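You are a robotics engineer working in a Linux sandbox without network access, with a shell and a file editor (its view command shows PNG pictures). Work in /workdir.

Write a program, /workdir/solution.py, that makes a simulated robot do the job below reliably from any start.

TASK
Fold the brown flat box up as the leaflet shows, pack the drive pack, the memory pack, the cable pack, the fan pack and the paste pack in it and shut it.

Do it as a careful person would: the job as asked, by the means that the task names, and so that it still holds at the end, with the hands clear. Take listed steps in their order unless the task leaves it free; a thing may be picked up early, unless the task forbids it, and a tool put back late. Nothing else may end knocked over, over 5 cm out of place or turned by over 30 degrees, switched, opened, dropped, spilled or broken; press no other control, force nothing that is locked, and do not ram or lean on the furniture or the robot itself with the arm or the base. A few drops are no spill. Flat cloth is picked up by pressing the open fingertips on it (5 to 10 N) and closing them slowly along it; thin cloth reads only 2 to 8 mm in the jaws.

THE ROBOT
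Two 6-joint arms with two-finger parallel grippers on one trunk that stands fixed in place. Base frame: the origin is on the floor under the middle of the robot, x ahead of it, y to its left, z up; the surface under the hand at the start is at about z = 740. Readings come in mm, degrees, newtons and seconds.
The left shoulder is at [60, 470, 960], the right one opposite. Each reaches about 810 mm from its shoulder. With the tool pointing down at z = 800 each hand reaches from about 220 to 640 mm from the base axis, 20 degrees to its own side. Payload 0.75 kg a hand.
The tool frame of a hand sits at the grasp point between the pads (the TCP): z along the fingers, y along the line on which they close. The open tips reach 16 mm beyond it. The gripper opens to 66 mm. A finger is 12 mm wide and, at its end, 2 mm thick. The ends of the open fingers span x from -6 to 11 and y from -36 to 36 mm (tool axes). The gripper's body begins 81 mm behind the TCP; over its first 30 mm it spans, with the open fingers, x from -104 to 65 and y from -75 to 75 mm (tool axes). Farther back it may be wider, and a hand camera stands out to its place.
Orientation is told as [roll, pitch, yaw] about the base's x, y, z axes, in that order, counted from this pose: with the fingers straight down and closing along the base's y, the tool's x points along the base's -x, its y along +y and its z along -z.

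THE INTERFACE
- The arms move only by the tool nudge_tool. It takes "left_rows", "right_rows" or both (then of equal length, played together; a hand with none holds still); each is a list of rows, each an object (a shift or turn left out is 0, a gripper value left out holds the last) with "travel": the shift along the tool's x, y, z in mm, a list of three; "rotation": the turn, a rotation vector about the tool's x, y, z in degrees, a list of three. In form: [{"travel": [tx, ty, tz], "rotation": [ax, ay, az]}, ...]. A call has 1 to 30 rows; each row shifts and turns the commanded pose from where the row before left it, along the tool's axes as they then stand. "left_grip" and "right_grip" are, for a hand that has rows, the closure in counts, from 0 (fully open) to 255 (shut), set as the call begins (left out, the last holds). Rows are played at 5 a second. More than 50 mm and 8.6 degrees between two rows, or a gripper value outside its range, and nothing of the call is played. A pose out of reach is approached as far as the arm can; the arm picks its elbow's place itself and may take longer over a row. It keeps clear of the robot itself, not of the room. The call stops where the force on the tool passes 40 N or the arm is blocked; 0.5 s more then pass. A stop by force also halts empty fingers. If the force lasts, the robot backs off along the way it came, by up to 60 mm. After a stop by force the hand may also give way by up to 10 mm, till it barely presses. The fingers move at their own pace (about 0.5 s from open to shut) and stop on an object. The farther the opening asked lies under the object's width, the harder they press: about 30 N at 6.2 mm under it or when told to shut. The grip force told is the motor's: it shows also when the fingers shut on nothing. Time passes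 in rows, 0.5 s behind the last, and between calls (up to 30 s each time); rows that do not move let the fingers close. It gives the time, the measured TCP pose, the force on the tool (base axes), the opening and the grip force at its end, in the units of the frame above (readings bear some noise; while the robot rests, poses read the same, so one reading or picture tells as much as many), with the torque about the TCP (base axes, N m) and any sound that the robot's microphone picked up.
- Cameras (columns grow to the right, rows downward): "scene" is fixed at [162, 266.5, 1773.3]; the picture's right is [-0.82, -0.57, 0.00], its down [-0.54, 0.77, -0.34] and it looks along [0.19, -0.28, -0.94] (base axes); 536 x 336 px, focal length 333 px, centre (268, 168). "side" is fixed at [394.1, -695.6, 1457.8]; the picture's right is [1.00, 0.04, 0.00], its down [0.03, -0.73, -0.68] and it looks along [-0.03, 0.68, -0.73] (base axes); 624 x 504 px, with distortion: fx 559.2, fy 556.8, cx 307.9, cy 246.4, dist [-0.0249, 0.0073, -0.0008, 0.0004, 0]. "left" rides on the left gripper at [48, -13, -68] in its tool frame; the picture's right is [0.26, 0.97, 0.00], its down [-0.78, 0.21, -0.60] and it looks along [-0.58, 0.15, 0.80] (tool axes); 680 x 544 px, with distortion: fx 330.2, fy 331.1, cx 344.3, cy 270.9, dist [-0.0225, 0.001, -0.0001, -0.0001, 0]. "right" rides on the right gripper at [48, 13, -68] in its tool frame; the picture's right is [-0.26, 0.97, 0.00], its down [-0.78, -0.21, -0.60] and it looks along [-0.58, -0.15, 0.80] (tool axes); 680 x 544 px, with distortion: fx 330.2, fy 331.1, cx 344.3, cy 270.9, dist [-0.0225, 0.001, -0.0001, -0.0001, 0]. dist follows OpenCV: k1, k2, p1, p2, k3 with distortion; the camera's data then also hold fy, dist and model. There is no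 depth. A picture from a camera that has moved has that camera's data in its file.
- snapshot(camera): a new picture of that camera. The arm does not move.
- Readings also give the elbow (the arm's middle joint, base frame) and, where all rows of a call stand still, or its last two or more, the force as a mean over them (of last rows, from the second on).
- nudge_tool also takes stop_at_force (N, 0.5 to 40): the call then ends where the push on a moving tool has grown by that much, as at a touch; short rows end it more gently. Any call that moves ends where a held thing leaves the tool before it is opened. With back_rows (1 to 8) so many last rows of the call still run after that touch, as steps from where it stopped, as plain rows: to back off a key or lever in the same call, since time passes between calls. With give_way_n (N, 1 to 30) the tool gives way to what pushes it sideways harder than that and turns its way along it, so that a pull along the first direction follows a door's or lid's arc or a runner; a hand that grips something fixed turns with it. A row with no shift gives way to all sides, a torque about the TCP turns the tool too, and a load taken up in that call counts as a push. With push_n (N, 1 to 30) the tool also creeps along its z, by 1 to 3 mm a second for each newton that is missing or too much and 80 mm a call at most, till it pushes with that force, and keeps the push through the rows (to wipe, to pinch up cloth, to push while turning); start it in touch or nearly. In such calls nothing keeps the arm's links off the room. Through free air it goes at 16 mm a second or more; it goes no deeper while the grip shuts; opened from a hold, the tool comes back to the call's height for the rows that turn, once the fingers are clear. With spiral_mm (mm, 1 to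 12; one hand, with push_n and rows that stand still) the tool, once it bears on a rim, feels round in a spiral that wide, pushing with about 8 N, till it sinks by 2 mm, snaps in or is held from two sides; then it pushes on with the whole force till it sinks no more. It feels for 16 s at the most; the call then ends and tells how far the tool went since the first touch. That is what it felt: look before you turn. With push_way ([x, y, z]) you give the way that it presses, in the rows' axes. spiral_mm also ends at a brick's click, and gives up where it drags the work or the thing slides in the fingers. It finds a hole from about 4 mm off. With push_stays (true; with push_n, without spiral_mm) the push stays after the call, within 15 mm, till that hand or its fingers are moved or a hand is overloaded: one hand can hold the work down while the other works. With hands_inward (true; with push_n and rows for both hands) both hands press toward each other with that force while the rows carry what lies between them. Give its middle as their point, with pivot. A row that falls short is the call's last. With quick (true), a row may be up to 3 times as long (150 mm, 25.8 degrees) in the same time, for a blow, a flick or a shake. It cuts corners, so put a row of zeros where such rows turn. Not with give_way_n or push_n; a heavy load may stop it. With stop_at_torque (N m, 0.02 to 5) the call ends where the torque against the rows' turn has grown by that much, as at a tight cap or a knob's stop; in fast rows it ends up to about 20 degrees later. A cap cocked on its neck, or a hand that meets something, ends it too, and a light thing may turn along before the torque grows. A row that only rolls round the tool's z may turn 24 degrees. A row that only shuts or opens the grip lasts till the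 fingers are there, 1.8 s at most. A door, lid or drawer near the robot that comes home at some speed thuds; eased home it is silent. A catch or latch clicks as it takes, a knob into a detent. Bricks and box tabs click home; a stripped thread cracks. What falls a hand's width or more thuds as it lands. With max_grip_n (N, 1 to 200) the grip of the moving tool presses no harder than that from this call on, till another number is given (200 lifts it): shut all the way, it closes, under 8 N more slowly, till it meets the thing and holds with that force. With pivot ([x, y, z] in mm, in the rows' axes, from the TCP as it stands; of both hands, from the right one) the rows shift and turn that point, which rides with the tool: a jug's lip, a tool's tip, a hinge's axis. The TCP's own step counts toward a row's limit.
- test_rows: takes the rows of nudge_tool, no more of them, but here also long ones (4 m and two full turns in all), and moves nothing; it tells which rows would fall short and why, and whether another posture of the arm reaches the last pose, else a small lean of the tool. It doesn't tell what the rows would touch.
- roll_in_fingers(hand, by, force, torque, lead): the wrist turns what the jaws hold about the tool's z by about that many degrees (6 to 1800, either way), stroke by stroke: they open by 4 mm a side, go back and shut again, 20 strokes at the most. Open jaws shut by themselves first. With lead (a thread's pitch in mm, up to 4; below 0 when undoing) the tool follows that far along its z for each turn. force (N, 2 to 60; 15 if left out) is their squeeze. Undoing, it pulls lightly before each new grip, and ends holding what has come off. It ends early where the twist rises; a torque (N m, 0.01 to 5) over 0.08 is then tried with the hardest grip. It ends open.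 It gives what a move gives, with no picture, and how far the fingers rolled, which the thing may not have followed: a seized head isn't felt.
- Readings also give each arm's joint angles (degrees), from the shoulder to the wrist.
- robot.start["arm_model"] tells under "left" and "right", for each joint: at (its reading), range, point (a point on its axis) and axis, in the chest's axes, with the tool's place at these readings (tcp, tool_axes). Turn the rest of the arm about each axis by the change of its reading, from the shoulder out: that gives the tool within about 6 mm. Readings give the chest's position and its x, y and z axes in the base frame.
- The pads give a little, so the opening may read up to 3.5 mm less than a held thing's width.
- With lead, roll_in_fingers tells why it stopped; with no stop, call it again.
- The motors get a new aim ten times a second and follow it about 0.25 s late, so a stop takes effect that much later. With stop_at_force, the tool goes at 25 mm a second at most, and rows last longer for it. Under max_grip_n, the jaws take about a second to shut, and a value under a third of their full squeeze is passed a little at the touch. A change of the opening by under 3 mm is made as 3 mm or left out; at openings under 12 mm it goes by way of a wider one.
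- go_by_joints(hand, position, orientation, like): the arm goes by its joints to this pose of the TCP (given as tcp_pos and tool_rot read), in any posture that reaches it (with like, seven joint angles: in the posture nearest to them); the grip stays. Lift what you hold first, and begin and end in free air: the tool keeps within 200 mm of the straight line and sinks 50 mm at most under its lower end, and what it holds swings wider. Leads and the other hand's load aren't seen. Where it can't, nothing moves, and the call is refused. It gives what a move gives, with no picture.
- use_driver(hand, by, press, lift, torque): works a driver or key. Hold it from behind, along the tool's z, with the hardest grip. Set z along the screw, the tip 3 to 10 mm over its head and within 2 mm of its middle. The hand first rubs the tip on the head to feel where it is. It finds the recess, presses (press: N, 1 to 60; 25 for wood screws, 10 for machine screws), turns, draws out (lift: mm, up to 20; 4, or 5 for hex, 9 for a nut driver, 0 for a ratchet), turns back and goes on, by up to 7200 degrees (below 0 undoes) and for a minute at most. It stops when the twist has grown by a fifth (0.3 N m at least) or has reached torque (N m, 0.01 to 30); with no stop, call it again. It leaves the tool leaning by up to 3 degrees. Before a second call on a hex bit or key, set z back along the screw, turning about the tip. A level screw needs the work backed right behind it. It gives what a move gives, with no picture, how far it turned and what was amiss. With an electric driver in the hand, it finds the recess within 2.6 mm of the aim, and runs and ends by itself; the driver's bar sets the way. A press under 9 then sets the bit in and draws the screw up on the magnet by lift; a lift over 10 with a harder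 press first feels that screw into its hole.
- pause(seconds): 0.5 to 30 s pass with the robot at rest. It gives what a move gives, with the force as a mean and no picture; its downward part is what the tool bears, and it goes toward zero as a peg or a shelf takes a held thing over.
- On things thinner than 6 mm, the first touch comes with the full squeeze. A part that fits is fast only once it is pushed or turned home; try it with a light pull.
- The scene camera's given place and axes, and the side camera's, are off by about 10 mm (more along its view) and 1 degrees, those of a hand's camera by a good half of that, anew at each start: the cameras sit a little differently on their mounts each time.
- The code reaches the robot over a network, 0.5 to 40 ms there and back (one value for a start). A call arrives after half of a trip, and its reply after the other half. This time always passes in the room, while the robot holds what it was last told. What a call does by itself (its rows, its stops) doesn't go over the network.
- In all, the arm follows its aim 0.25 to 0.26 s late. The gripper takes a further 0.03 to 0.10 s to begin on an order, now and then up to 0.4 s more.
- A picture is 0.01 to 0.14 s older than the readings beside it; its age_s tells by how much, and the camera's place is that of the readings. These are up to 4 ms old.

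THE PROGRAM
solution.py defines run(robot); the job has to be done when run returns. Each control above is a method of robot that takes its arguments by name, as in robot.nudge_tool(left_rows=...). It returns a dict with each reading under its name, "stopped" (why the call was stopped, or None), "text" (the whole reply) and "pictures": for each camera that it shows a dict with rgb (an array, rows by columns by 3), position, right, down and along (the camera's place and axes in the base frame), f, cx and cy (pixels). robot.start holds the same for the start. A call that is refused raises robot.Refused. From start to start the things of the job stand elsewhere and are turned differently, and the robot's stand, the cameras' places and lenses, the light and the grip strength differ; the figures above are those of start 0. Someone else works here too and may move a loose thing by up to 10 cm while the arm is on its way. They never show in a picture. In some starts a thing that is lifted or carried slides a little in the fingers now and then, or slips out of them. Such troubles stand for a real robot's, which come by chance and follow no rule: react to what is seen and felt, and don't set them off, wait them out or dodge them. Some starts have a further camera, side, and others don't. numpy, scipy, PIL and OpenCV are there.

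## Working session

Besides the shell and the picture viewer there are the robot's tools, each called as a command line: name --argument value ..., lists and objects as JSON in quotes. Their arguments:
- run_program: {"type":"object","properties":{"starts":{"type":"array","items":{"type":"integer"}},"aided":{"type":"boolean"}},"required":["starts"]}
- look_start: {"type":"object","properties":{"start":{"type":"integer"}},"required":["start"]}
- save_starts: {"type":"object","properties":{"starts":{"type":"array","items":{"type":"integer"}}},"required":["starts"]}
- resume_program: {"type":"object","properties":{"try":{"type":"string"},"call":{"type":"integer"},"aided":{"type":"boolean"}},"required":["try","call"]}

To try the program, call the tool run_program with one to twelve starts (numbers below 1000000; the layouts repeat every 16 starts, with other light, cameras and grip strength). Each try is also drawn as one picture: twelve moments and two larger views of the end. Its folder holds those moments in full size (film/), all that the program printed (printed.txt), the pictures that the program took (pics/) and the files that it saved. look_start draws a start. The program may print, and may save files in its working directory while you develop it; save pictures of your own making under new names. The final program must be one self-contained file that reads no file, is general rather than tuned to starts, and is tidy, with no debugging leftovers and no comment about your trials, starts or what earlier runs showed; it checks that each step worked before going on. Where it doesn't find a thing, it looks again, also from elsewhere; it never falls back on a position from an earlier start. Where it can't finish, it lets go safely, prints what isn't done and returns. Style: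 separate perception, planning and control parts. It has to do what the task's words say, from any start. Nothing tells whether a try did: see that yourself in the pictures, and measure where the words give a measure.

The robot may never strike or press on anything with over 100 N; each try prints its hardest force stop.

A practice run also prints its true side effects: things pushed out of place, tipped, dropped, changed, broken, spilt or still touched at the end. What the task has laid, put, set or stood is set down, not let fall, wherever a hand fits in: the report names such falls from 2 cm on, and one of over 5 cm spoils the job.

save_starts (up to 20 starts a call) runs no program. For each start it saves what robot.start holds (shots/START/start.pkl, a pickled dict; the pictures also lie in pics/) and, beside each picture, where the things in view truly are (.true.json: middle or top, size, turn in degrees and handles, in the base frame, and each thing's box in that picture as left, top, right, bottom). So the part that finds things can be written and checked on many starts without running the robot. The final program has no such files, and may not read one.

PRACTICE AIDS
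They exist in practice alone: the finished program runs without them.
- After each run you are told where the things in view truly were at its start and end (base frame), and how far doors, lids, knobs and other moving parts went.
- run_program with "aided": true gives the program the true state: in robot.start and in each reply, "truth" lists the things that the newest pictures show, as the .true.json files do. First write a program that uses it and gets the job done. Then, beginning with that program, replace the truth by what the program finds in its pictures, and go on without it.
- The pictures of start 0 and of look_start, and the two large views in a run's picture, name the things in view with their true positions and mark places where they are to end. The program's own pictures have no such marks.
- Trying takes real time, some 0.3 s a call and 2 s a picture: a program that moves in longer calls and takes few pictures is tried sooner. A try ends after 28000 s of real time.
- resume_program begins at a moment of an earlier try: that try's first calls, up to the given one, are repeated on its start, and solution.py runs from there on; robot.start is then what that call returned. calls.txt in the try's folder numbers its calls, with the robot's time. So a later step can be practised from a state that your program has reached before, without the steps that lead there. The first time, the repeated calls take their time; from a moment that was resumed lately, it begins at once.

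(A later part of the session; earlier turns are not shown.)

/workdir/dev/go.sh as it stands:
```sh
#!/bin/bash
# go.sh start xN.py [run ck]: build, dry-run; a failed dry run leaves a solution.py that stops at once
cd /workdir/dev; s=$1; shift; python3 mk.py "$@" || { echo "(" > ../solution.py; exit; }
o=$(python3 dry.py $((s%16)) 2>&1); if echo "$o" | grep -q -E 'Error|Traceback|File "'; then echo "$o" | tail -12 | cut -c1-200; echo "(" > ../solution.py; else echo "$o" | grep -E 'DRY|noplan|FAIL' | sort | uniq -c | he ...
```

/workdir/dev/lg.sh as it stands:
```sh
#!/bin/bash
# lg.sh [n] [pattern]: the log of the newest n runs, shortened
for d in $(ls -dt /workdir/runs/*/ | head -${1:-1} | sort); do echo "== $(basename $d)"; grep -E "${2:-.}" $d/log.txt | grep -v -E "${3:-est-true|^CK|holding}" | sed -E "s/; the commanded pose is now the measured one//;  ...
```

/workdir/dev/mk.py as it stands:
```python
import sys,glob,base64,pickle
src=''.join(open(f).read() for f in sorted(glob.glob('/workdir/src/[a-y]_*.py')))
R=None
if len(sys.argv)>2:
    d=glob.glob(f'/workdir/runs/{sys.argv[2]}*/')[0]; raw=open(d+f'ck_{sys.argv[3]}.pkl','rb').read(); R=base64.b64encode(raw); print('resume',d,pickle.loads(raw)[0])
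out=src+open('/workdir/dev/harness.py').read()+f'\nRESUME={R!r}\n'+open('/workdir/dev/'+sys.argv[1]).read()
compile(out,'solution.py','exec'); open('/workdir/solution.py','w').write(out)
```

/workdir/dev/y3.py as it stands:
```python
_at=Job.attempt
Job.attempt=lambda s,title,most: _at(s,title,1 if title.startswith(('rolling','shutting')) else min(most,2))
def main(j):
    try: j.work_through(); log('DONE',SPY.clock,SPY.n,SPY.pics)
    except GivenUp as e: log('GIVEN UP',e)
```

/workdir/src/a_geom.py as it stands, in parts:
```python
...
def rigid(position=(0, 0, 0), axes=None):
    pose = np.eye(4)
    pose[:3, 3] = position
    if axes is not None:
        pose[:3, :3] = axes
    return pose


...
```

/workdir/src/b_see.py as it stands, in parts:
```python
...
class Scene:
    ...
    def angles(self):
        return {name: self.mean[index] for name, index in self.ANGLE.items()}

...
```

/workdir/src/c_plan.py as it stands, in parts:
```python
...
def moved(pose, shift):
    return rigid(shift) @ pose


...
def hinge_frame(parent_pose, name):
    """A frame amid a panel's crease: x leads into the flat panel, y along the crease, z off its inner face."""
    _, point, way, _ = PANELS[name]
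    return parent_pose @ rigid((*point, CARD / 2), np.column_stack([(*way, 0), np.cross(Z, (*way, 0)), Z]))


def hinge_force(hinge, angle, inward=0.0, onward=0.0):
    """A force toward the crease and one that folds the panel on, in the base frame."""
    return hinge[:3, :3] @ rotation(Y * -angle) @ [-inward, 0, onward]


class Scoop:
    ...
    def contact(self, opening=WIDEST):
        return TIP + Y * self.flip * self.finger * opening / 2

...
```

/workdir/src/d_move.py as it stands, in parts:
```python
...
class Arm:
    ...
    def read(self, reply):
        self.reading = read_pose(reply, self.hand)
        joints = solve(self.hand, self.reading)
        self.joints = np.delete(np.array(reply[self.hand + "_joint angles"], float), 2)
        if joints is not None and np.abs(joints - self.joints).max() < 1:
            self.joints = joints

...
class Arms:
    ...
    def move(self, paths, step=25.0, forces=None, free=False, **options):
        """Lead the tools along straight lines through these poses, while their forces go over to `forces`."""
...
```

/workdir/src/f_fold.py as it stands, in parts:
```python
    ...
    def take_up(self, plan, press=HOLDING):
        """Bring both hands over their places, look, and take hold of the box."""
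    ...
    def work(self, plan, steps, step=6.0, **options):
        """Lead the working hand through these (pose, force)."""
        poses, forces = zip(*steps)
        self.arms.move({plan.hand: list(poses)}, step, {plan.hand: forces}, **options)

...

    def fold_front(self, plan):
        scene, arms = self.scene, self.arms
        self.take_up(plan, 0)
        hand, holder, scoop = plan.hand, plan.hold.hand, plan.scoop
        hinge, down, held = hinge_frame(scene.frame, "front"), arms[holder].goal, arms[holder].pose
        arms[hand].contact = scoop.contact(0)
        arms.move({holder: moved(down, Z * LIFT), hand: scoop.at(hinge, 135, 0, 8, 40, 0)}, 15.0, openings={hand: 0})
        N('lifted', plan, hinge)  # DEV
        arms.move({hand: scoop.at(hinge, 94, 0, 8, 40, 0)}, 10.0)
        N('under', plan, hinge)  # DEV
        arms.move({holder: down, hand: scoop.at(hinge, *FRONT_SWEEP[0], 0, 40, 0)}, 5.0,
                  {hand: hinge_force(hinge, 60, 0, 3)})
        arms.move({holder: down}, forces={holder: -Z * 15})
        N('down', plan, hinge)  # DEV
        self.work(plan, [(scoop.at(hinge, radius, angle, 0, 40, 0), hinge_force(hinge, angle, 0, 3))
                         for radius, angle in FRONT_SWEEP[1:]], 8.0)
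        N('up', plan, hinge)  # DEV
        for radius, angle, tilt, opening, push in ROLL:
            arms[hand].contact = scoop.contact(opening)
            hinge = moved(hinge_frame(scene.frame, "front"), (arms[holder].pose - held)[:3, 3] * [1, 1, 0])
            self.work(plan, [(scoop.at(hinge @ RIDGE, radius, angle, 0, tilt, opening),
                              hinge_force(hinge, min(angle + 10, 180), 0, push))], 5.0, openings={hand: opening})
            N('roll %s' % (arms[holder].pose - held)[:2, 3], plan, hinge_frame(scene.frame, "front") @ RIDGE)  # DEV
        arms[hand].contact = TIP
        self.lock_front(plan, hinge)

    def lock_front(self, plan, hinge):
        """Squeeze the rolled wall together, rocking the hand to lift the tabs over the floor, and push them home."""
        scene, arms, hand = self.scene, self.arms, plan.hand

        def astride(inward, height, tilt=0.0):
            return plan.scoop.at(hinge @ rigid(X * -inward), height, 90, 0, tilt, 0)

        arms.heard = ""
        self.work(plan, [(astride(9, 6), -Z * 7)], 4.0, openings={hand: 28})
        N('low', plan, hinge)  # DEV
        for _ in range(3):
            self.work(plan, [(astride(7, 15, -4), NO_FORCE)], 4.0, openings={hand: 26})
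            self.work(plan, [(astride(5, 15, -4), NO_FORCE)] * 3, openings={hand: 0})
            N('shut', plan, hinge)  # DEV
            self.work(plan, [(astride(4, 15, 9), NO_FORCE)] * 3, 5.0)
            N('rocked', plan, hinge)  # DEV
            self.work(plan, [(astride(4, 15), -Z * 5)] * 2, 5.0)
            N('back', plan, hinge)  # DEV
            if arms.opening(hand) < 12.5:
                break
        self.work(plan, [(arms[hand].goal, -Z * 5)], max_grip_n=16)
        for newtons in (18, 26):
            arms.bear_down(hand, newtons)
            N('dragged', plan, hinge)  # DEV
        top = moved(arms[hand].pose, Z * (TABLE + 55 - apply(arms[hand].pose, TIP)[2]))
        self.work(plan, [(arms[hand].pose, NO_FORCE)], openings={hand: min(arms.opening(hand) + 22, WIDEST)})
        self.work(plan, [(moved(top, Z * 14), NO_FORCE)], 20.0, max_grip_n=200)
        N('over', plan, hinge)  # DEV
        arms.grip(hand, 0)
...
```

```bash
cd /workdir; W=200 dev/lg.sh 1 . 'est-true|^CK|holding|room|^see|gripped|^pick| ear tip|folding|lifted|under|down' | sed -E 's/ (-bear|[-+]fear|[-+]side|bwall)=-?[0-9]+//g'
```

```text
== 058_start4
>> rolling the front wall worth 37.2
[233] up tip(r89,87° y23) F4,3 w0/17 | (416, -43,10, 0) fwall=85 innerwall=6 walltop=7
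[234] roll [-5.3 0.3] tip(r31,106° y21) F5,7 w25/0 | (416, -44,10, 0) fwall=90 innerwall=12 walltop=14
[235] roll [-4.5 0.4] tip(r31,152° y14) F2,7 w51/2 | (417, -41,12, 0) fwall=90 innerwall=13 walltop=51
[236] roll [-3.7 0.4] tip(r32,-170° y14) F0,6 w51/2 | (417, -41,12, 0) fwall=90 innerwall=13 walltop=84
[237] roll [-3.2 0.5] tip(r34,-142° y16) F2,8 w39/2 | (417, -41,12, 0) fwall=89 innerwall=28 walltop=98
 !! 238 ['stopped in row 5 (right hand): the held thing left the tool']
[239] roll [-2.8 -0.1] tip(r38,-130° y16) F-1,1 w31/2 | (417, -44,11, 0) fwall=89 innerwall=43 walltop=97
 !! 240 ['stopped in row 3 (right hand): the held thing left the tool']
[241] low tip(r15,134° y20) F2,6 w28/1 | (419, -43,11, 0) fwall=89 innerwall=59 walltop=96
[243] shut tip(r20,109° y23) F-1,-5 w22/21 | (418, -46, 744, 10, 2) fwall=89 innerwall=70 walltop=92
[244] rocked tip(r19,99° y23) F-4,-4 w12/22 | (418, -46,10, 0) fwall=89 innerwall=104 walltop=71
[245] back tip(r18,96° y23) F5,2 w12/21 | (418, -46,10, 0) fwall=90 innerwall=104 walltop=71
[247] dragged tip(r18,96° y23) F3,13 w12/14 | (418, -46,10, 0) fwall=90 innerwall=105 walltop=70
[251] dragged tip(r8,104° y21) F-4,18 w12/14 | (418, -46,10, 0) fwall=90 innerwall=106 walltop=70
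[253] over tip(r73,92° y24) F-1,-5 w34/0 | (418, -46,10, 0) fwall=90 innerwall=106 walltop=70
[255] pressed tip(r55,92° y21) F-1,25 w0/18 | (418, -47,10, 0) fwall=90 innerwall=106 walltop=70
[265] t=425 SURVEY true [418. -53. 8.] was [0.2 4.1 0.3] fit [-1.8 -1.9 -0.5] front ear-=90 back ear-=94 ridge=70 side-=88 inner=106 front=90 | unseen ['side+', 'front ear+']
GIVEN UP rolling the front wall
```

```bash
cd /workdir; python3 - <<'E'
def rep(s,a,b):
    assert s.count(a)==1,(a,s.count(a)); return s.replace(a,b)
p='src/f_fold.py'; s=open(p).read()
i=s.index('    def fold_front('); j=s.index('        self.work(plan, [(arms[hand].goal, -Z * 5)], max_grip_n=16)')
s=s[:i]+'''    def fold_front(self, plan):
        """Raise the front panels, roll them over the ears and lock them."""
        scene, arms = self.scene, self.arms
        self.take_up(plan, 0)
        hand, holder, scoop = plan.hand, plan.hold.hand, plan.scoop
        held = arms[holder].pose
        if scene.angles["ridge"] + scene.angles["inner"] > 50:
            self.raise_curled_front(plan)
            roll = ROLL[2:]
        else:
            self.raise_flat_front(plan)
            roll = ROLL
        for radius, angle, tilt, opening, push in roll:
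            arms[hand].contact = scoop.contact(opening)
            hinge = moved(hinge_frame(scene.frame, "front"), (arms[holder].pose - held)[:3, 3] * [1, 1, 0])
            self.work(plan, [(scoop.at(hinge @ RIDGE, radius, angle, 0, tilt, opening),
                              hinge_force(hinge, min(angle + 10, 180), 0, push))], 5.0, openings={hand: opening})
            N('roll', plan, hinge_frame(scene.frame, "front") @ RIDGE)  # DEV
        arms[hand].contact = TIP
        self.lock_front(plan, hinge)

    def raise_flat_front(self, plan):
        """Lift the box, get the shut fingers under the front panels, and stand them up."""
        arms, hand, holder, scoop = self.arms, plan.hand, plan.hold.hand, plan.scoop
        hinge, down = hinge_frame(self.scene.frame, "front"), arms[holder].goal
        arms[hand].contact = scoop.contact(0)
        arms.move({holder: moved(down, Z * LIFT), hand: scoop.at(hinge, 135, 0, 8, 40, 0)}, 15.0, openings={hand: 0})
        N('lifted', plan, hinge)  # DEV
        arms.move({hand: scoop.at(hinge, 94, 0, 8, 40, 0)}, 10.0)
        N('under', plan, hinge)  # DEV
        arms.move({holder: down, hand: scoop.at(hinge, *FRONT_SWEEP[0], 0, 40, 0)}, 5.0,
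                  {hand: hinge_force(hinge, 60, 0, 3)})
        arms.move({holder: down}, forces={holder: -Z * 15})
        N('down', plan, hinge)  # DEV
        self.work(plan, [(scoop.at(hinge, radius, angle, 0, 40, 0), hinge_force(hinge, angle, 0, 3))
                         for radius, angle in FRONT_SWEEP[1:]], 8.0)
        N('up', plan, hinge)  # DEV

    def raise_curled_front(self, plan):
        """Stand up a wall that was rolled before with the outer finger, while the inner one passes over it."""
        arms, hinge = self.arms, hinge_frame(self.scene.frame, "front")
        arms.move({plan.hold.hand: arms[plan.hold.hand].goal}, forces={plan.hold.hand: -Z * 15})
        arms[plan.hand].contact = TIP
        self.work(plan, [(plan.scoop.at(hinge @ rigid(X * outward), 74, 90, 0, 40, WIDEST), hinge_force(hinge, 90, 0, push))
                         for outward, push in ((35, 0), (-10, 2), (-44, 6))], 10.0, openings={plan.hand: WIDEST})
        N('curled up', plan, hinge)  # DEV

    def lock_front(self, plan, hinge):
        """Squeeze the rolled wall together, rocking the hand to lift the tabs over the floor, and push them home."""
        scene, arms, hand = self.scene, self.arms, plan.hand

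        def astride(inward, height, tilt=0.0):
            return plan.scoop.at(hinge @ rigid(X * -inward), height, 90, 0, tilt, 0)

        arms.heard = ""
        self.work(plan, [(astride(9, 10, -5), -Z * 6)], 4.0, openings={hand: 30})
        N('low', plan, hinge)  # DEV
        for tilt in (-10, -7, -7, -7):
            self.work(plan, [(astride(6, 14, tilt), NO_FORCE)], 4.0, openings={hand: min(arms.opening(hand) + 7, 30)})
            self.work(plan, [(astride(5, 14, tilt), NO_FORCE)] * 3, openings={hand: 0})
            N('shut', plan, hinge)  # DEV
            self.work(plan, [(astride(4, 14, 2), NO_FORCE)] * 3, 5.0)
            N('rocked', plan, hinge)  # DEV
            if arms.opening(hand) < 10.2:
                break
'''+s[j:]
s=rep(s,"self.work(plan, [(arms[hand].goal, -Z * 5)], max_grip_n=16)","self.work(plan, [(astride(4, 14), -Z * 5)], max_grip_n=16)")
open(p,'w').write(s)
E
sed -i "s/1 if title.startswith(('rolling','shutting')) else min(most,2)/1 if title.startswith('shutting') else min(most,2)/" dev/y3.py; dev/go.sh 4 y3.py 057_start4 09
```

```text
resume /workdir/runs/057_start4/ 222
built
```

resume_program --try "057_start4" --call 222 --aided true

```text
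start 4: the program ran to its end; ended at 937 s after 391 calls; force stops 0; side effects: none; picture: runs/059_start4/film.png
truly, at the start (base frame, mm): brown flat box middle [464.0, -95.0, 741.0], turned -5.0 degrees; drive pack middle [498.0, 401.0, 748.0], turned -138.0 degrees; brown flat box inside top [464.0, -94.0, 743.0], turned -5.0 degrees; memory pack middle [316.0, 278.0, 748.0], turned -121.0 degrees; cable pack middle [511.0, -416.0, 749.0], turned 41.0 degrees; fan pack middle [403.0, -420.0, 749.0], turned 151.0 degrees; paste pack middle [371.0, 415.0, 749.0], turned 127.0 degrees; brown flat box left front ear middle [326.0, -195.0, 741.0], turned to -0.0 degrees (shut 90.0, open 0.0); brown flat box left side middle [336.0, -83.0, 741.0], turned to 0.0 degrees (shut 90.0, open 0.0); brown flat box left lid wing middle [368.0, 139.0, 741.0], turned to 0.0 degrees (shut 90.0, open 0.0); brown flat box left back ear middle [347.0, 29.0, 741.0], turned to 0.0 degrees (shut 90.0, open 0.0); brown flat box front wall middle [453.0, -208.0, 741.0], turned to -0.0 degrees (shut 90.0, open 0.0); brown flat box wall top middle [450.0, -238.0, 741.0], turned to -0.0 degrees (shut 90.0, open 0.0); brown flat box inner wall middle [448.0, -267.0, 741.0], turned to -0.0 degrees (shut 90.0, open 0.0); brown flat box back wall middle [475.0, 17.0, 741.0], turned to -0.0 degrees (shut 90.0, open 0.0); brown flat box lid middle [485.0, 125.0, 741.0], turned to 0.0 degrees (shut 90.0, open 0.0)
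truly, at the end (base frame, mm): brown flat box middle [437.0, -49.0, 741.0], turned 19.0 degrees; drive pack middle [400.0, -92.0, 751.0], turned 21.0 degrees; brown flat box inside top [436.0, -48.0, 743.0], turned 19.0 degrees; memory pack middle [447.0, -75.0, 751.0], turned 20.0 degrees; cable pack middle [497.0, -56.0, 752.0], turned 19.0 degrees; fan pack middle [464.0, 18.0, 752.0], turned 15.0 degrees; paste pack middle [395.0, -13.0, 752.0], turned 107.0 degrees; brown flat box left lid wing middle [346.0, -79.0, 770.0], turned to 93.0 degrees (shut 90.0, open 0.0); brown flat box left side middle [341.0, -83.0, 768.0], turned to 89.6 degrees (shut 90.0, open 0.0); brown flat box left back ear middle [342.0, 4.0, 768.0], turned to 92.7 degrees (shut 90.0, open 0.0); brown flat box lid middle [435.0, -45.0, 791.0], turned to 92.3 degrees (shut 90.0, open 0.0); brown flat box left front ear middle [396.0, -152.0, 768.0], turned to 89.6 degrees (shut 90.0, open 0.0); brown flat box back wall middle [408.0, 32.0, 768.0], turned to 90.0 degrees (shut 90.0, open 0.0); brown flat box wall top middle [465.0, -128.0, 795.0], turned to 82.2 degrees (shut 90.0, open 0.0); brown flat box inner wall middle [463.0, -125.0, 769.0], turned to 97.0 degrees (shut 90.0, open 0.0); brown flat box lid flap middle [462.0, -121.0, 766.0], turned to 87.9 degrees (shut 90.0, open 0.0)
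truly, parts that move: brown flat box left front ear turns from 90 (shut) to 0 (open) degrees: -0 at the start, -0 to 91.8 on the way, 89.6 at the end; brown flat box left side turns from 90 (shut) to 0 (open) degrees: 0 at the start, 0 to 90 on the way, 89.6 at the end; brown flat box left lid wing turns from 90 (shut) to 0 (open) degrees: 0 at the start, 0 to 159.1 on the way, 93 at the end; brown flat box left back ear turns from 90 (shut) to 0 (open) degrees: 0 at the start, 0 to 94.1 on the way, 92.7 at the end; brown flat box front wall turns from 90 (shut) to 0 (open) degrees: -0 at the start, -0 to 90.5 on the way, 89.5 at the end; brown flat box wall top turns from 90 (shut) to 0 (open) degrees: -0 at the start, -0 to 98 on the way, 82.2 at the end; brown flat box inner wall turns from 90 (shut) to 0 (open) degrees: -0 at the start, -0 to 109.7 on the way, 97 at the end; brown flat box back wall turns from 90 (shut) to 0 (open) degrees: -0 at the start, -0 to 90.5 on the way, 90 at the end
```

```bash
cd /workdir; W=200 dev/lg.sh 1 . 'est-true|^CK|holding|room|^see|gripped|^pick| ear tip|folding|lifted|under|down|^packed|left the tool| roll ' | sed -E 's/ (-bear|[-+]fear|[-+]side|front ear.|back ear.|side.)=-?[0-9]+//g; s/ fwall=90 innerwall=9[0-9]//; s/ was \[[^]]*\]//'| cut -c1-150
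```

```text
== 059_start4
>> rolling the front wall worth 37.2
[233] up tip(r89,87° y21) F4,2 w0/17 | (418, -42,10, 0) fwall=84 innerwall=6 walltop=7
[242] low tip(r20,121° y22) F2,5 w30/1 | (419, -43,10, 0) fwall=90 innerwall=53 walltop=98
[244] shut tip(r22,105° y22) F-3,-0 w24/22 | (419, -44,10, 1) fwall=90 innerwall=66 walltop=93
[245] rocked tip(r21,102° y22) F-6,-1 w18/17 | (419, -45,10, 0) fwall=89 innerwall=76 walltop=88
[247] shut tip(r24,100° y25) F-0,3 w19/23 | (419, -45,10, 0) fwall=90 innerwall=77 walltop=86
[248] rocked tip(r25,98° y25) F-4,0 w16/15 | (419, -45,10, 0) fwall=89 innerwall=84 walltop=82
[250] shut tip(r25,100° y26) F-5,4 w18/20 | (419, -45,10, 0) fwall=90 innerwall=82 walltop=82
[251] rocked tip(r24,96° y26) F-5,0 w15/23 | (419, -45,10, 0) fwall=89 innerwall=89 walltop=79
[253] shut tip(r24,98° y28) F-5,5 w17/21 | (419, -45,9, 0) walltop=77
[254] rocked tip(r23,90° y27) F-5,1 w9/21 | (419, -45,10, 0) fwall=90 innerwall=110 walltop=70
[256] dragged tip(r23,89° y27) F-2,11 w9/14 | (419, -45,9, 0) fwall=90 innerwall=106 walltop=74
 !! 257 ['heard: click, click']
[260] dragged tip(r6,85° y22) F0,15 w9/14 | (419, -45,9, 0) fwall=90 innerwall=100 walltop=80
[262] over tip(r74,92° y24) F-1,-5 w31/0 | (419, -46,9, 0) walltop=80
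[264] pressed tip(r54,90° y20) F0,22 w0/17 | (419, -46,9, 0) walltop=82
[274] t=439 SURVEY true [418. -50. 8.] fit [-1.4 -1.9 -0.3] ridge=83 front=90 inner=97 back=1 | unseen ['side+', 'front ear+']
>> bending flap worth 38.9
[283] tipped tip(r170,75° y-0) F-1,-4 w66/0 | (419, -53, 764, 8, 15) walltop=83
[284] round tip(r119,91° y-1) F2,3 w66/0 | (419, -52, 764, 8, 15) walltop=83
[288] over tip(r16,112° y-4) F8,4 w2/23 | (418, -50,9, 1) flap=105 walltop=83
[298] t=468 SURVEY true [418. -49. 8.] fit [-2.3 -2.4 0.2] flap=58 ridge=83 inner=97 front=90 | unseen []
>> bending wing+ worth 37.6
[305] tipped tip(r247,89° y27) F-10,-5 w66/0 | (377, -57, 845, 9, 44) +bear=90 walltop=83
[306] round tip(r184,97° y24) F10,-0 w66/0 | (377, -57, 845, 9, 44) walltop=83
[310] over tip(r16,107° y22) F6,-0 w2/23 | (416, -48,10, 0) flap=58 +wing=106 walltop=83
[320] t=501 SURVEY true [417. -49. 9.] fit [-2.6 -1.4 0.2] flap=58 ridge=83 wing-=1 inner=96 front=90 | unseen ['wing+']
>> raising wing+ worth 16.5
[333] over 8 tip(r43,166° y0) F4,6 w66/0 | (417, -48,9, 1) flap=58 +bear=90 +wing=166
[342] t=536 SURVEY true [417. -48. 9.] fit [-3. -1.7 0. ] flap=58 ridge=83 wing-=1 inner=96 front=90 | unseen ['wing+']
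>> bending wing- worth 26.8
[352] tipped tip(r221,87° y30) F1,-3 w66/0 | (449, -42, 814, 9, 43) walltop=83
[353] round tip(r159,95° y29) F0,2 w66/0 | (449, -42, 815, 9, 43) walltop=83
[357] over tip(r21,90° y31) F3,11 w2/23 | (421, -48,8, 0) -wing=106 walltop=83
[367] t=567 SURVEY true [420. -49. 8.] fit [-2.6 -1.6 0.4] wing-=59 flap=58 ridge=83 inner=96 front=90 | unseen []
>> move for raising wing- [417.4 -50.6 8.4] -> [436. -70. 0.] None
carry right side- [417.4 -50.6 8.4] -> [436. -70. 0.] 20.0 0.0
[380] t=590 SURVEY true [441. -69. 0.] fit [-2.1 -2.8 -0.5] wing-=59 ridge=83 front=90 inner=96 lid=-1 | unseen []
>> raising wing- worth 14.1
[393] over 8 tip(r35,159° y-21) F4,6 w66/0 | (441, -69,0, 1) -wing=159 flap=58 +bear=90 +wing=97
[402] t=623 SURVEY true [442. -68. -1.] fit [-2.7 -2.4 0.4] wing-=93 ridge=83 inner=96 front=90 flap=58 | unseen []
>> raising the lid worth 38.9
[412] tipped (443, -70, 764, -1, 15) flap=58 walltop=83
[417] raised (444, -66,-1, 1) -wing=93 lid=10 flap=58 +wing=97 walltop=83
[426] t=657 SURVEY true [444. -67. -1.] fit [-1.9 -1.9 -0.3] wing-=93 flap=58 ridge=83 inner=96 front=90 | unseen ['back']
>> move for memory [400. -20. 7.] -4.8
carry right front [440. -67.3 -1.4] -> [400. -20. 7.] 20.0 0.0
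[461] t=705 SURVEY true [403. -16. 7.] fit [-1.6 -2.3 0.2] wing-=93 flap=58 ridge=82 back=35 wing+=97 | unseen []
[551] t=824 SURVEY true [411. -10. 7.] fit [-2.2 -2. 0. ] wing-=93 flap=50 ridge=83 back=29 front=90 | unseen []
>> move for shutting the lid [408.8 -12. 7. ] -> [436. -45. 21.] 15.7
carry right side- [408.8 -12. 7. ] -> [436. -45. 21.] 20.0 0.0
[569] t=872 SURVEY true [438. -43. 21.] fit [-1.6 -3. 0.2] wing-=93 flap=50 wing+=97 back=29 ridge=83 | unseen []
>> shutting the lid worth 19.4
[584] close (438, -42,21, 0) -wing=93 lid=43 flap=50 +wing=97 walltop=83
 l tip [ -1.3 25.1 122. ] err [-1.3 -1.4 2.7] rot [-0.4 0.2 -0. ] F [-3 9 3] w 0.0 18.0
 r tip [-49. -82. 43.1] err [1. 1.2 4.6] rot [ 0.3 -0.3 0.1] F [ 2 1 14] w 8.6 22.7
[586] left (437, -43,21, 0) bwall=90 -wing=93 lid=43 flap=50 +bear=90 +wing=97 walltop=82
[587] ajar (437, -43,21, 0) bwall=90 innerwall=97 -wing=93 lid=63 flap=50 +bear=90 +wing=97 walltop=82
 l tip [-2.5 11.5 96. ] err [-2.5 -1.2 0.9] rot [-0.4 0. -0.5] F [-2 7 6] w 0.0 18.1
[592] astride (437, -43,21, 0) bwall=90 -wing=93 lid=63 flap=50 +wing=97 walltop=82
 r tip [-44.1 -84.2 120. ] err [0.9 0.3 5. ] rot [ 0. -0.7 0.1] F [-1 0 4] w 44.6 0.1
[597] stop (439, -48,20, 0) bwall=90 innerwall=97 -wing=93 lid=63 flap=56 +bear=90 walltop=82
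 l tip [-43.5 100.5 2.1] err [-0.1 0.3 -0.1] rot [-0.2 -0.1 -0.1] F [-1 5 19] w 0.0 18.2
[599] tuck 4 (439, -47,20, 0) bwall=90 -wing=93 lid=67 flap=86 walltop=82
[600] tuck 7 (438, -48,20, 0) bwall=90 -wing=93 lid=68 flap=97 walltop=82
[601] tuck 8 (438, -48,20, 0) bwall=90 -wing=93 lid=70 flap=105 walltop=82
[602] tuck 9 (438, -48,20, 0) bwall=90 -wing=93 lid=71 flap=106 walltop=82
[603] tuck 9 (438, -48,20, 0) bwall=90 -wing=93 lid=74 flap=108 walltop=82
[604] tuck 9 (438, -48,20, 0) bwall=90 -wing=93 lid=78 flap=110 walltop=82
[605] tucked (437, -49,19, 0) bwall=90 -wing=93 lid=92 flap=88 walltop=82
[613] t=937 SURVEY true [437. -49. 19.] fit [-2. -1.4 0.3] wing-=93 lid=92 back=90 ridge=82 inner=97 flap=88 | unseen []
DONE 937.2 613 79
```

```bash
cd /workdir; ls; wc -l src/*.py dev/*.py; ls runs | tail -5
```

```text
__pycache__
dev
pics
runs
shots
solution.py
src
start0
t1.py
t2.py
t3.py
t4.py
t5.py
t6.py
t7.py
v
   277 src/a_geom.py
   356 src/b_see.py
   142 src/b_see2.py
   264 src/c_plan.py
   530 src/c_steps.py
   211 src/d_move.py
    96 src/e_job.py
   371 src/f_fold.py
   198 src/g_pack.py
    62 dev/calfit.py
    36 dev/calmodel.py
    16 dev/cam.py
    72 dev/dry.py
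    20 dev/dyn.py
    23 dev/e1.py
    15 dev/e2.py
     8 dev/e3.py
    14 dev/e4.py
    21 dev/e5.py
    11 dev/e6.py
    32 dev/e7.py
    22 dev/e8.py
     8 dev/f1.py
    18 dev/f2.py
    15 dev/f3.py
    29 dev/fing.py
    37 dev/fing2.py
    20 dev/fm.py
    12 dev/hand.py
   100 dev/harness.py
    30 dev/kin.py
    99 dev/lib0.py
     7 dev/mk.py
    20 dev/mont.py
    19 dev/mos.py
    33 dev/pl.py
     9 dev/t1.py
    23 dev/t_cal.py
     5 dev/top.py
    18 dev/tp.py
    27 dev/x1.py
    10 dev/x10.py
     2 dev/x11.py
    17 dev/x12.py
    17 dev/x13.py
     8 dev/x14.py
    17 dev/x15.py
     2 dev/x16.py
     6 dev/x17.py
    11 dev/x18.py
     2 dev/x19.py
    31 dev/x2.py
    39 dev/x3.py
    39 dev/x4.py
    53 dev/x5.py
    51 dev/x6.py
    11 dev/x7.py
    25 dev/x8.py
     8 dev/x9.py
    11 dev/xc.py
     4 dev/y1.py
     2 dev/y2.py
     5 dev/y3.py
  3697 total
055_start4
056_start4
057_start4
058_start4
059_start4
```

```bash
cd /workdir; cat src/a_geom.py
```

```text
"""Fold a flat mailer box, put five packs into it and shut it, with two soft arms.

Lengths are in mm and angles in degrees; poses are 4 x 4 matrices in the base frame.
"""
import collections
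import contextlib
import copy
import functools
import itertools
import math
import operator
import re

import cv2
import numpy as np
from scipy.ndimage import map_coordinates
from scipy.optimize import least_squares
from scipy.spatial import cKDTree
from scipy.spatial.distance import cdist
from scipy.spatial.transform import Rotation

TABLE = 740.0
HANDS = ("left", "right")
X, Y, Z = np.eye(3)
by_score = operator.itemgetter(0)


class Failed(Exception):
    """A step went wrong; it may be tried again."""


class GivenUp(Exception):
    """A step went wrong too often."""


# ============================================================ geometry

def sin(angle):
    return math.sin(math.radians(angle))


def cos(angle):
    return math.cos(math.radians(angle))


def wrap(angle, period=360.0):
    return (angle + period / 2) % period - period / 2


def unit(vector):
    vector = np.asarray(vector, float)
    return vector / np.linalg.norm(vector, axis=-1, keepdims=True)


def rigid(position=(0, 0, 0), axes=None):
    pose = np.eye(4)
    pose[:3, 3] = position
    if axes is not None:
        pose[:3, :3] = axes
    return pose


def rotation(vector):
    """The matrix of a rotation vector given in degrees."""
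    return cv2.Rodrigues(np.radians(np.asarray(vector, float)))[0]


def rotation_vector(matrix):
    return np.degrees(Rotation.from_matrix(matrix).as_rotvec())


def turn(axis, angle, about=(0, 0, 0)):
    axes = rotation(unit(axis) * angle)
    return rigid(about - axes @ np.asarray(about, float), axes)


def nudged(pose, change):
    """The pose shifted and turned by a six-vector given in its own axes."""
    return pose @ rigid(change[:3], rotation(change[3:]))


def apply(pose, points):
    return np.asarray(points, float) @ pose[:3, :3].T + pose[:3, 3]


def inverse(pose):
    return rigid(-pose[:3, :3].T @ pose[:3, 3], pose[:3, :3].T)


def between(start, end, share):
    swing = rotation_vector(start[:3, :3].T @ end[:3, :3])
    return rigid(start[:3, 3] + share * (end[:3, 3] - start[:3, 3]), start[:3, :3] @ rotation(share * swing))


def apart(first, second):
    """Distance and angle between two poses."""
    swing = rotation_vector(first[:3, :3].T @ second[:3, :3])
    return np.linalg.norm(first[:3, 3] - second[:3, 3]), np.linalg.norm(swing)


def aligned(along, across):
    """Axes whose z is `along` and whose y lies toward `across`."""
    z = unit(along)
    y = unit(across - z * np.dot(across, z))
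    return np.column_stack([np.cross(y, z), y, z])


# ============================================================ the arms

SHOULDER = {"left": np.array([60.0, 470.0, 960.0]), "right": np.array([60.0, -470.0, 960.0])}
MIRROR = {"left": -1.0, "right": 1.0}
UPPER_ARM = np.array([60.0, 0.0, 300.0])
FOREARM = 300.0
WRIST_TO_TCP = 199.7
JOINT_RANGE = np.array([[-172, -101, 8, -170, 8, -170], [172, 68, 172, 170, 121, 170]], float)
JOINT_STIFFNESS = np.radians([75.0, 265.0, 227.0, 78.0, 80.0, 20.0])       # N m per degree
TOOL_AT_ZERO = np.diag([-1.0, 1.0, -1.0])
TIP = np.array([4.0, 0.0, 16.0])                  # between the fingertips, in the tool frame
WIDEST = 66.0


def forward(hand, joints):
    """The tool's pose, and each joint's axis with a point on it."""
    sign = MIRROR[hand]
    waist = rotation(Z * sign * joints[0])
    upper = waist @ rotation(Y * joints[1])
    fore = upper @ rotation(Y * joints[2])
    rolled = fore @ rotation(Z * sign * joints[3])
    tool = rolled @ rotation(Y * joints[4]) @ rotation(Z * sign * joints[5])
    elbow = SHOULDER[hand] + upper @ UPPER_ARM
    wrist = elbow + FOREARM * fore[:, 2]
    axes = np.array([sign * Z, waist[:, 1], waist[:, 1], sign * fore[:, 2], rolled[:, 1], sign * tool[:, 2]])
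    points = np.array([SHOULDER[hand], SHOULDER[hand], elbow, wrist, wrist, wrist])
    return rigid(wrist + WRIST_TO_TCP * tool[:, 2], tool), axes, points


def solve(hand, pose):
    """The joint angles that give this pose of the tool, or None where it is too far."""
    reach = pose[:3, 3] - WRIST_TO_TCP * pose[:3, 2] - SHOULDER[hand]
    span, upper = np.linalg.norm(reach), np.linalg.norm(UPPER_ARM)
    if not 20 < span < upper + FOREARM - 0.2:
        return None
    heading = math.degrees(math.atan2(reach[1], reach[0]))
    slope = math.degrees(math.acos(reach[2] / span))
    at_shoulder = math.acos((upper ** 2 + span ** 2 - FOREARM ** 2) / (2 * upper * span))
    at_wrist = math.acos((FOREARM ** 2 + span ** 2 - upper ** 2) / (2 * FOREARM * span))
    shoulder = slope - math.degrees(at_shoulder + math.atan2(UPPER_ARM[0], UPPER_ARM[2]))
    dip = slope + math.degrees(at_wrist)
    rest = (rotation(Z * heading) @ rotation(Y * dip)).T @ pose[:3, :3]
    first, pitch, last = np.degrees([math.atan2(rest[1, 2], rest[0, 2]), math.acos(np.clip(rest[2, 2], -1, 1)),
                                     math.atan2(rest[2, 1], -rest[2, 0])])
    sign = MIRROR[hand]
    return np.array([sign * heading, shoulder, dip - shoulder, sign * first, pitch, sign * last])


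def joint_load(hand, joints, force, point):
    """The joint torques (N m) with which the tool exerts this force at this point of its frame."""
    pose, axes, points = forward(hand, joints)
    return np.cross(axes, apply(pose, point) - points) @ force / 1000


def read_pose(reply, hand):
    axes = Rotation.from_euler("xyz", reply[hand + "_tool_rot"], degrees=True).as_matrix()
    return rigid(reply[hand + "_tcp_pos"], axes @ TOOL_AT_ZERO)


# ============================================================ the box
# Its frame lies under the middle of the floor: u runs across, v toward the lid, z up.
# Panels with a + or - in their name lie on that side of u.

CARD = 3.0
SIDE_U, WALL_V, EAR_V, WING_U = 101.5, 86.5, 83.0, 96.0
RIDGE_V, INNER_V, LID_V, FLAP_V = 140.0, 146.5, 140.0, 302.4
LENGTH = {"side": 52.0, "wing": 46.5, "flap": 43.6, "front": 53.5}      # from a panel's crease to its edge
HALF_WIDTH = {"side": 70.0, "wing": 35.0, "flap": 70.0, "front": 80.0}  # how far from its middle it is worked


def box_panels():
    """Each panel's parent, a point on its crease, the way it leads from there, and its flat outline."""
    def both_ways(half):
        return half + [(-u, v) for u, v in reversed(half)]

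    panels = {
        "floor": (None, (0, 0), (0, 1), both_ways([(SIDE_U, -WALL_V), (SIDE_U, WALL_V)])),
        "front": ("floor", (0, -WALL_V), (0, -1), both_ways([(102, -RIDGE_V), (102, -WALL_V)])),
        "ridge": ("front", (0, -RIDGE_V), (0, -1), both_ways([(98.5, -INNER_V), (98.5, -RIDGE_V)])),
        "inner": ("ridge", (0, -INNER_V), (0, -1), both_ways([(96.5, -198), (98.5, -INNER_V)])),
        "back": ("floor", (0, WALL_V), (0, 1), both_ways([(102, WALL_V), (102, LID_V)])),
        "lid": ("back", (0, LID_V), (0, 1), both_ways([(98, LID_V), (99, FLAP_V)])),
        "flap": ("lid", (0, FLAP_V), (0, 1), both_ways([(94, FLAP_V), (82, 346)])),
    }
    for mark, s in (("+", 1), ("-", -1)):
        def placed(outline, along=1):
            return [(s * u, along * v) for u, v in outline][::s * along]

        ear = [(104, EAR_V), (152.5, EAR_V), (152.5, 123), (143, 143), (104, 143)]
        wing = [(WING_U, 145), (108.5, 148), (122, 160), (142.5, 193), (142.5, 280), (WING_U, 298.5)]
        side = [(SIDE_U, -EAR_V), (153.5, -EAR_V), (153.5, EAR_V), (SIDE_U, EAR_V)]
        panels["side" + mark] = ("floor", (s * SIDE_U, 0), (s, 0), placed(side))
        panels["front ear" + mark] = ("side" + mark, (s * 128, -EAR_V), (0, -1), placed(ear, -1))
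        panels["back ear" + mark] = ("side" + mark, (s * 128, EAR_V), (0, 1), placed(ear))
        panels["wing" + mark] = ("lid", (s * WING_U, 236), (s, 0), placed(wing))
    return panels


PANELS = box_panels()
CREASES = list(PANELS)[1:]
SIDES = ("side+", "side-")
# How the creases stand once the front wall's tabs are home, and once the lid is shut.
LOCKED = {"front": 90, "ridge": 79, "inner": 101, "side+": 89, "side-": 89, "front ear+": 90, "front ear-": 90}
SHUT = {"back": 89, "lid": 92, "flap": 87}


def kind(name):
    return name.rstrip("+-")


def twin(name):
    return kind(name) + ("-" if name.endswith("+") else "+")


def family(name):
    """A panel and all that hang on it."""
    return [name] + [kin for child in CREASES if PANELS[child][0] == name for kin in family(child)]


def crease_line(name):
    """A point on a panel's crease and the axis about which it folds, as the blank lies flat."""
    _, point, way, _ = PANELS[name]
    return np.array([*point, CARD / 2]), np.cross([*way, 0], Z)


def fold(frame, angles):
    """For each panel the pose that carries it from its place in the flat blank to where it stands."""
    poses = {"floor": frame}
    for name in CREASES:
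        point, axis = crease_line(name)
        poses[name] = poses[PANELS[name][0]] @ turn(axis, angles[name], point)
    return poses


def box_frame(x, y, yaw):
    return rigid((x, y, TABLE), rotation(Z * yaw))


def heading_of(frame):
    return math.degrees(math.atan2(frame[1, 0], frame[0, 0]))


def slab(name):
    """The corners of a panel, lower face first."""
    return np.array([(u, v, z) for z in (0, CARD) for u, v in PANELS[name][3]], float)


SLABS = {name: slab(name) for name in PANELS}


# ============================================================ the packs and the leaflet
# A pack's frame lies under its middle, with x across it. The leaflet's lies amid its foot, with y along that.

PACKS = {"drive": (46.0, 90.0, 17.0), "memory": (40.0, 82.0, 16.0), "cable": (42.0, 78.0, 18.0),
         "fan": (52.0, 52.0, 18.0), "paste": (24.0, 96.0, 18.0)}
# Where each is to lie in the box, with room for the fingers between them and for the lid's wings and flap.
SLOTS = {"drive": (-54.0, -23.0, 0.0), "memory": (2.0, -26.0, 0.0), "cable": (56.0, -28.0, 0.0),
         "fan": (51.0, 45.0, 0.0), "paste": (-32.0, 48.0, 90.0)}
LEAFLET = np.array([(share * 144, y, share * 260) for share in np.linspace(0, 1, 16) for y in np.linspace(-210, 210, 22)])


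def pack_points(name):
    """Points all over the top of a pack."""
    width, length, height = PACKS[name]
    return np.array([(x, y, height) for x in np.linspace(-width, width, 5) / 2 for y in np.linspace(-length, length, 9) / 2])


def slot(frame, name):
    u, v, yaw = SLOTS[name]
    return frame @ rigid((u, v, CARD), rotation(Z * yaw))
```

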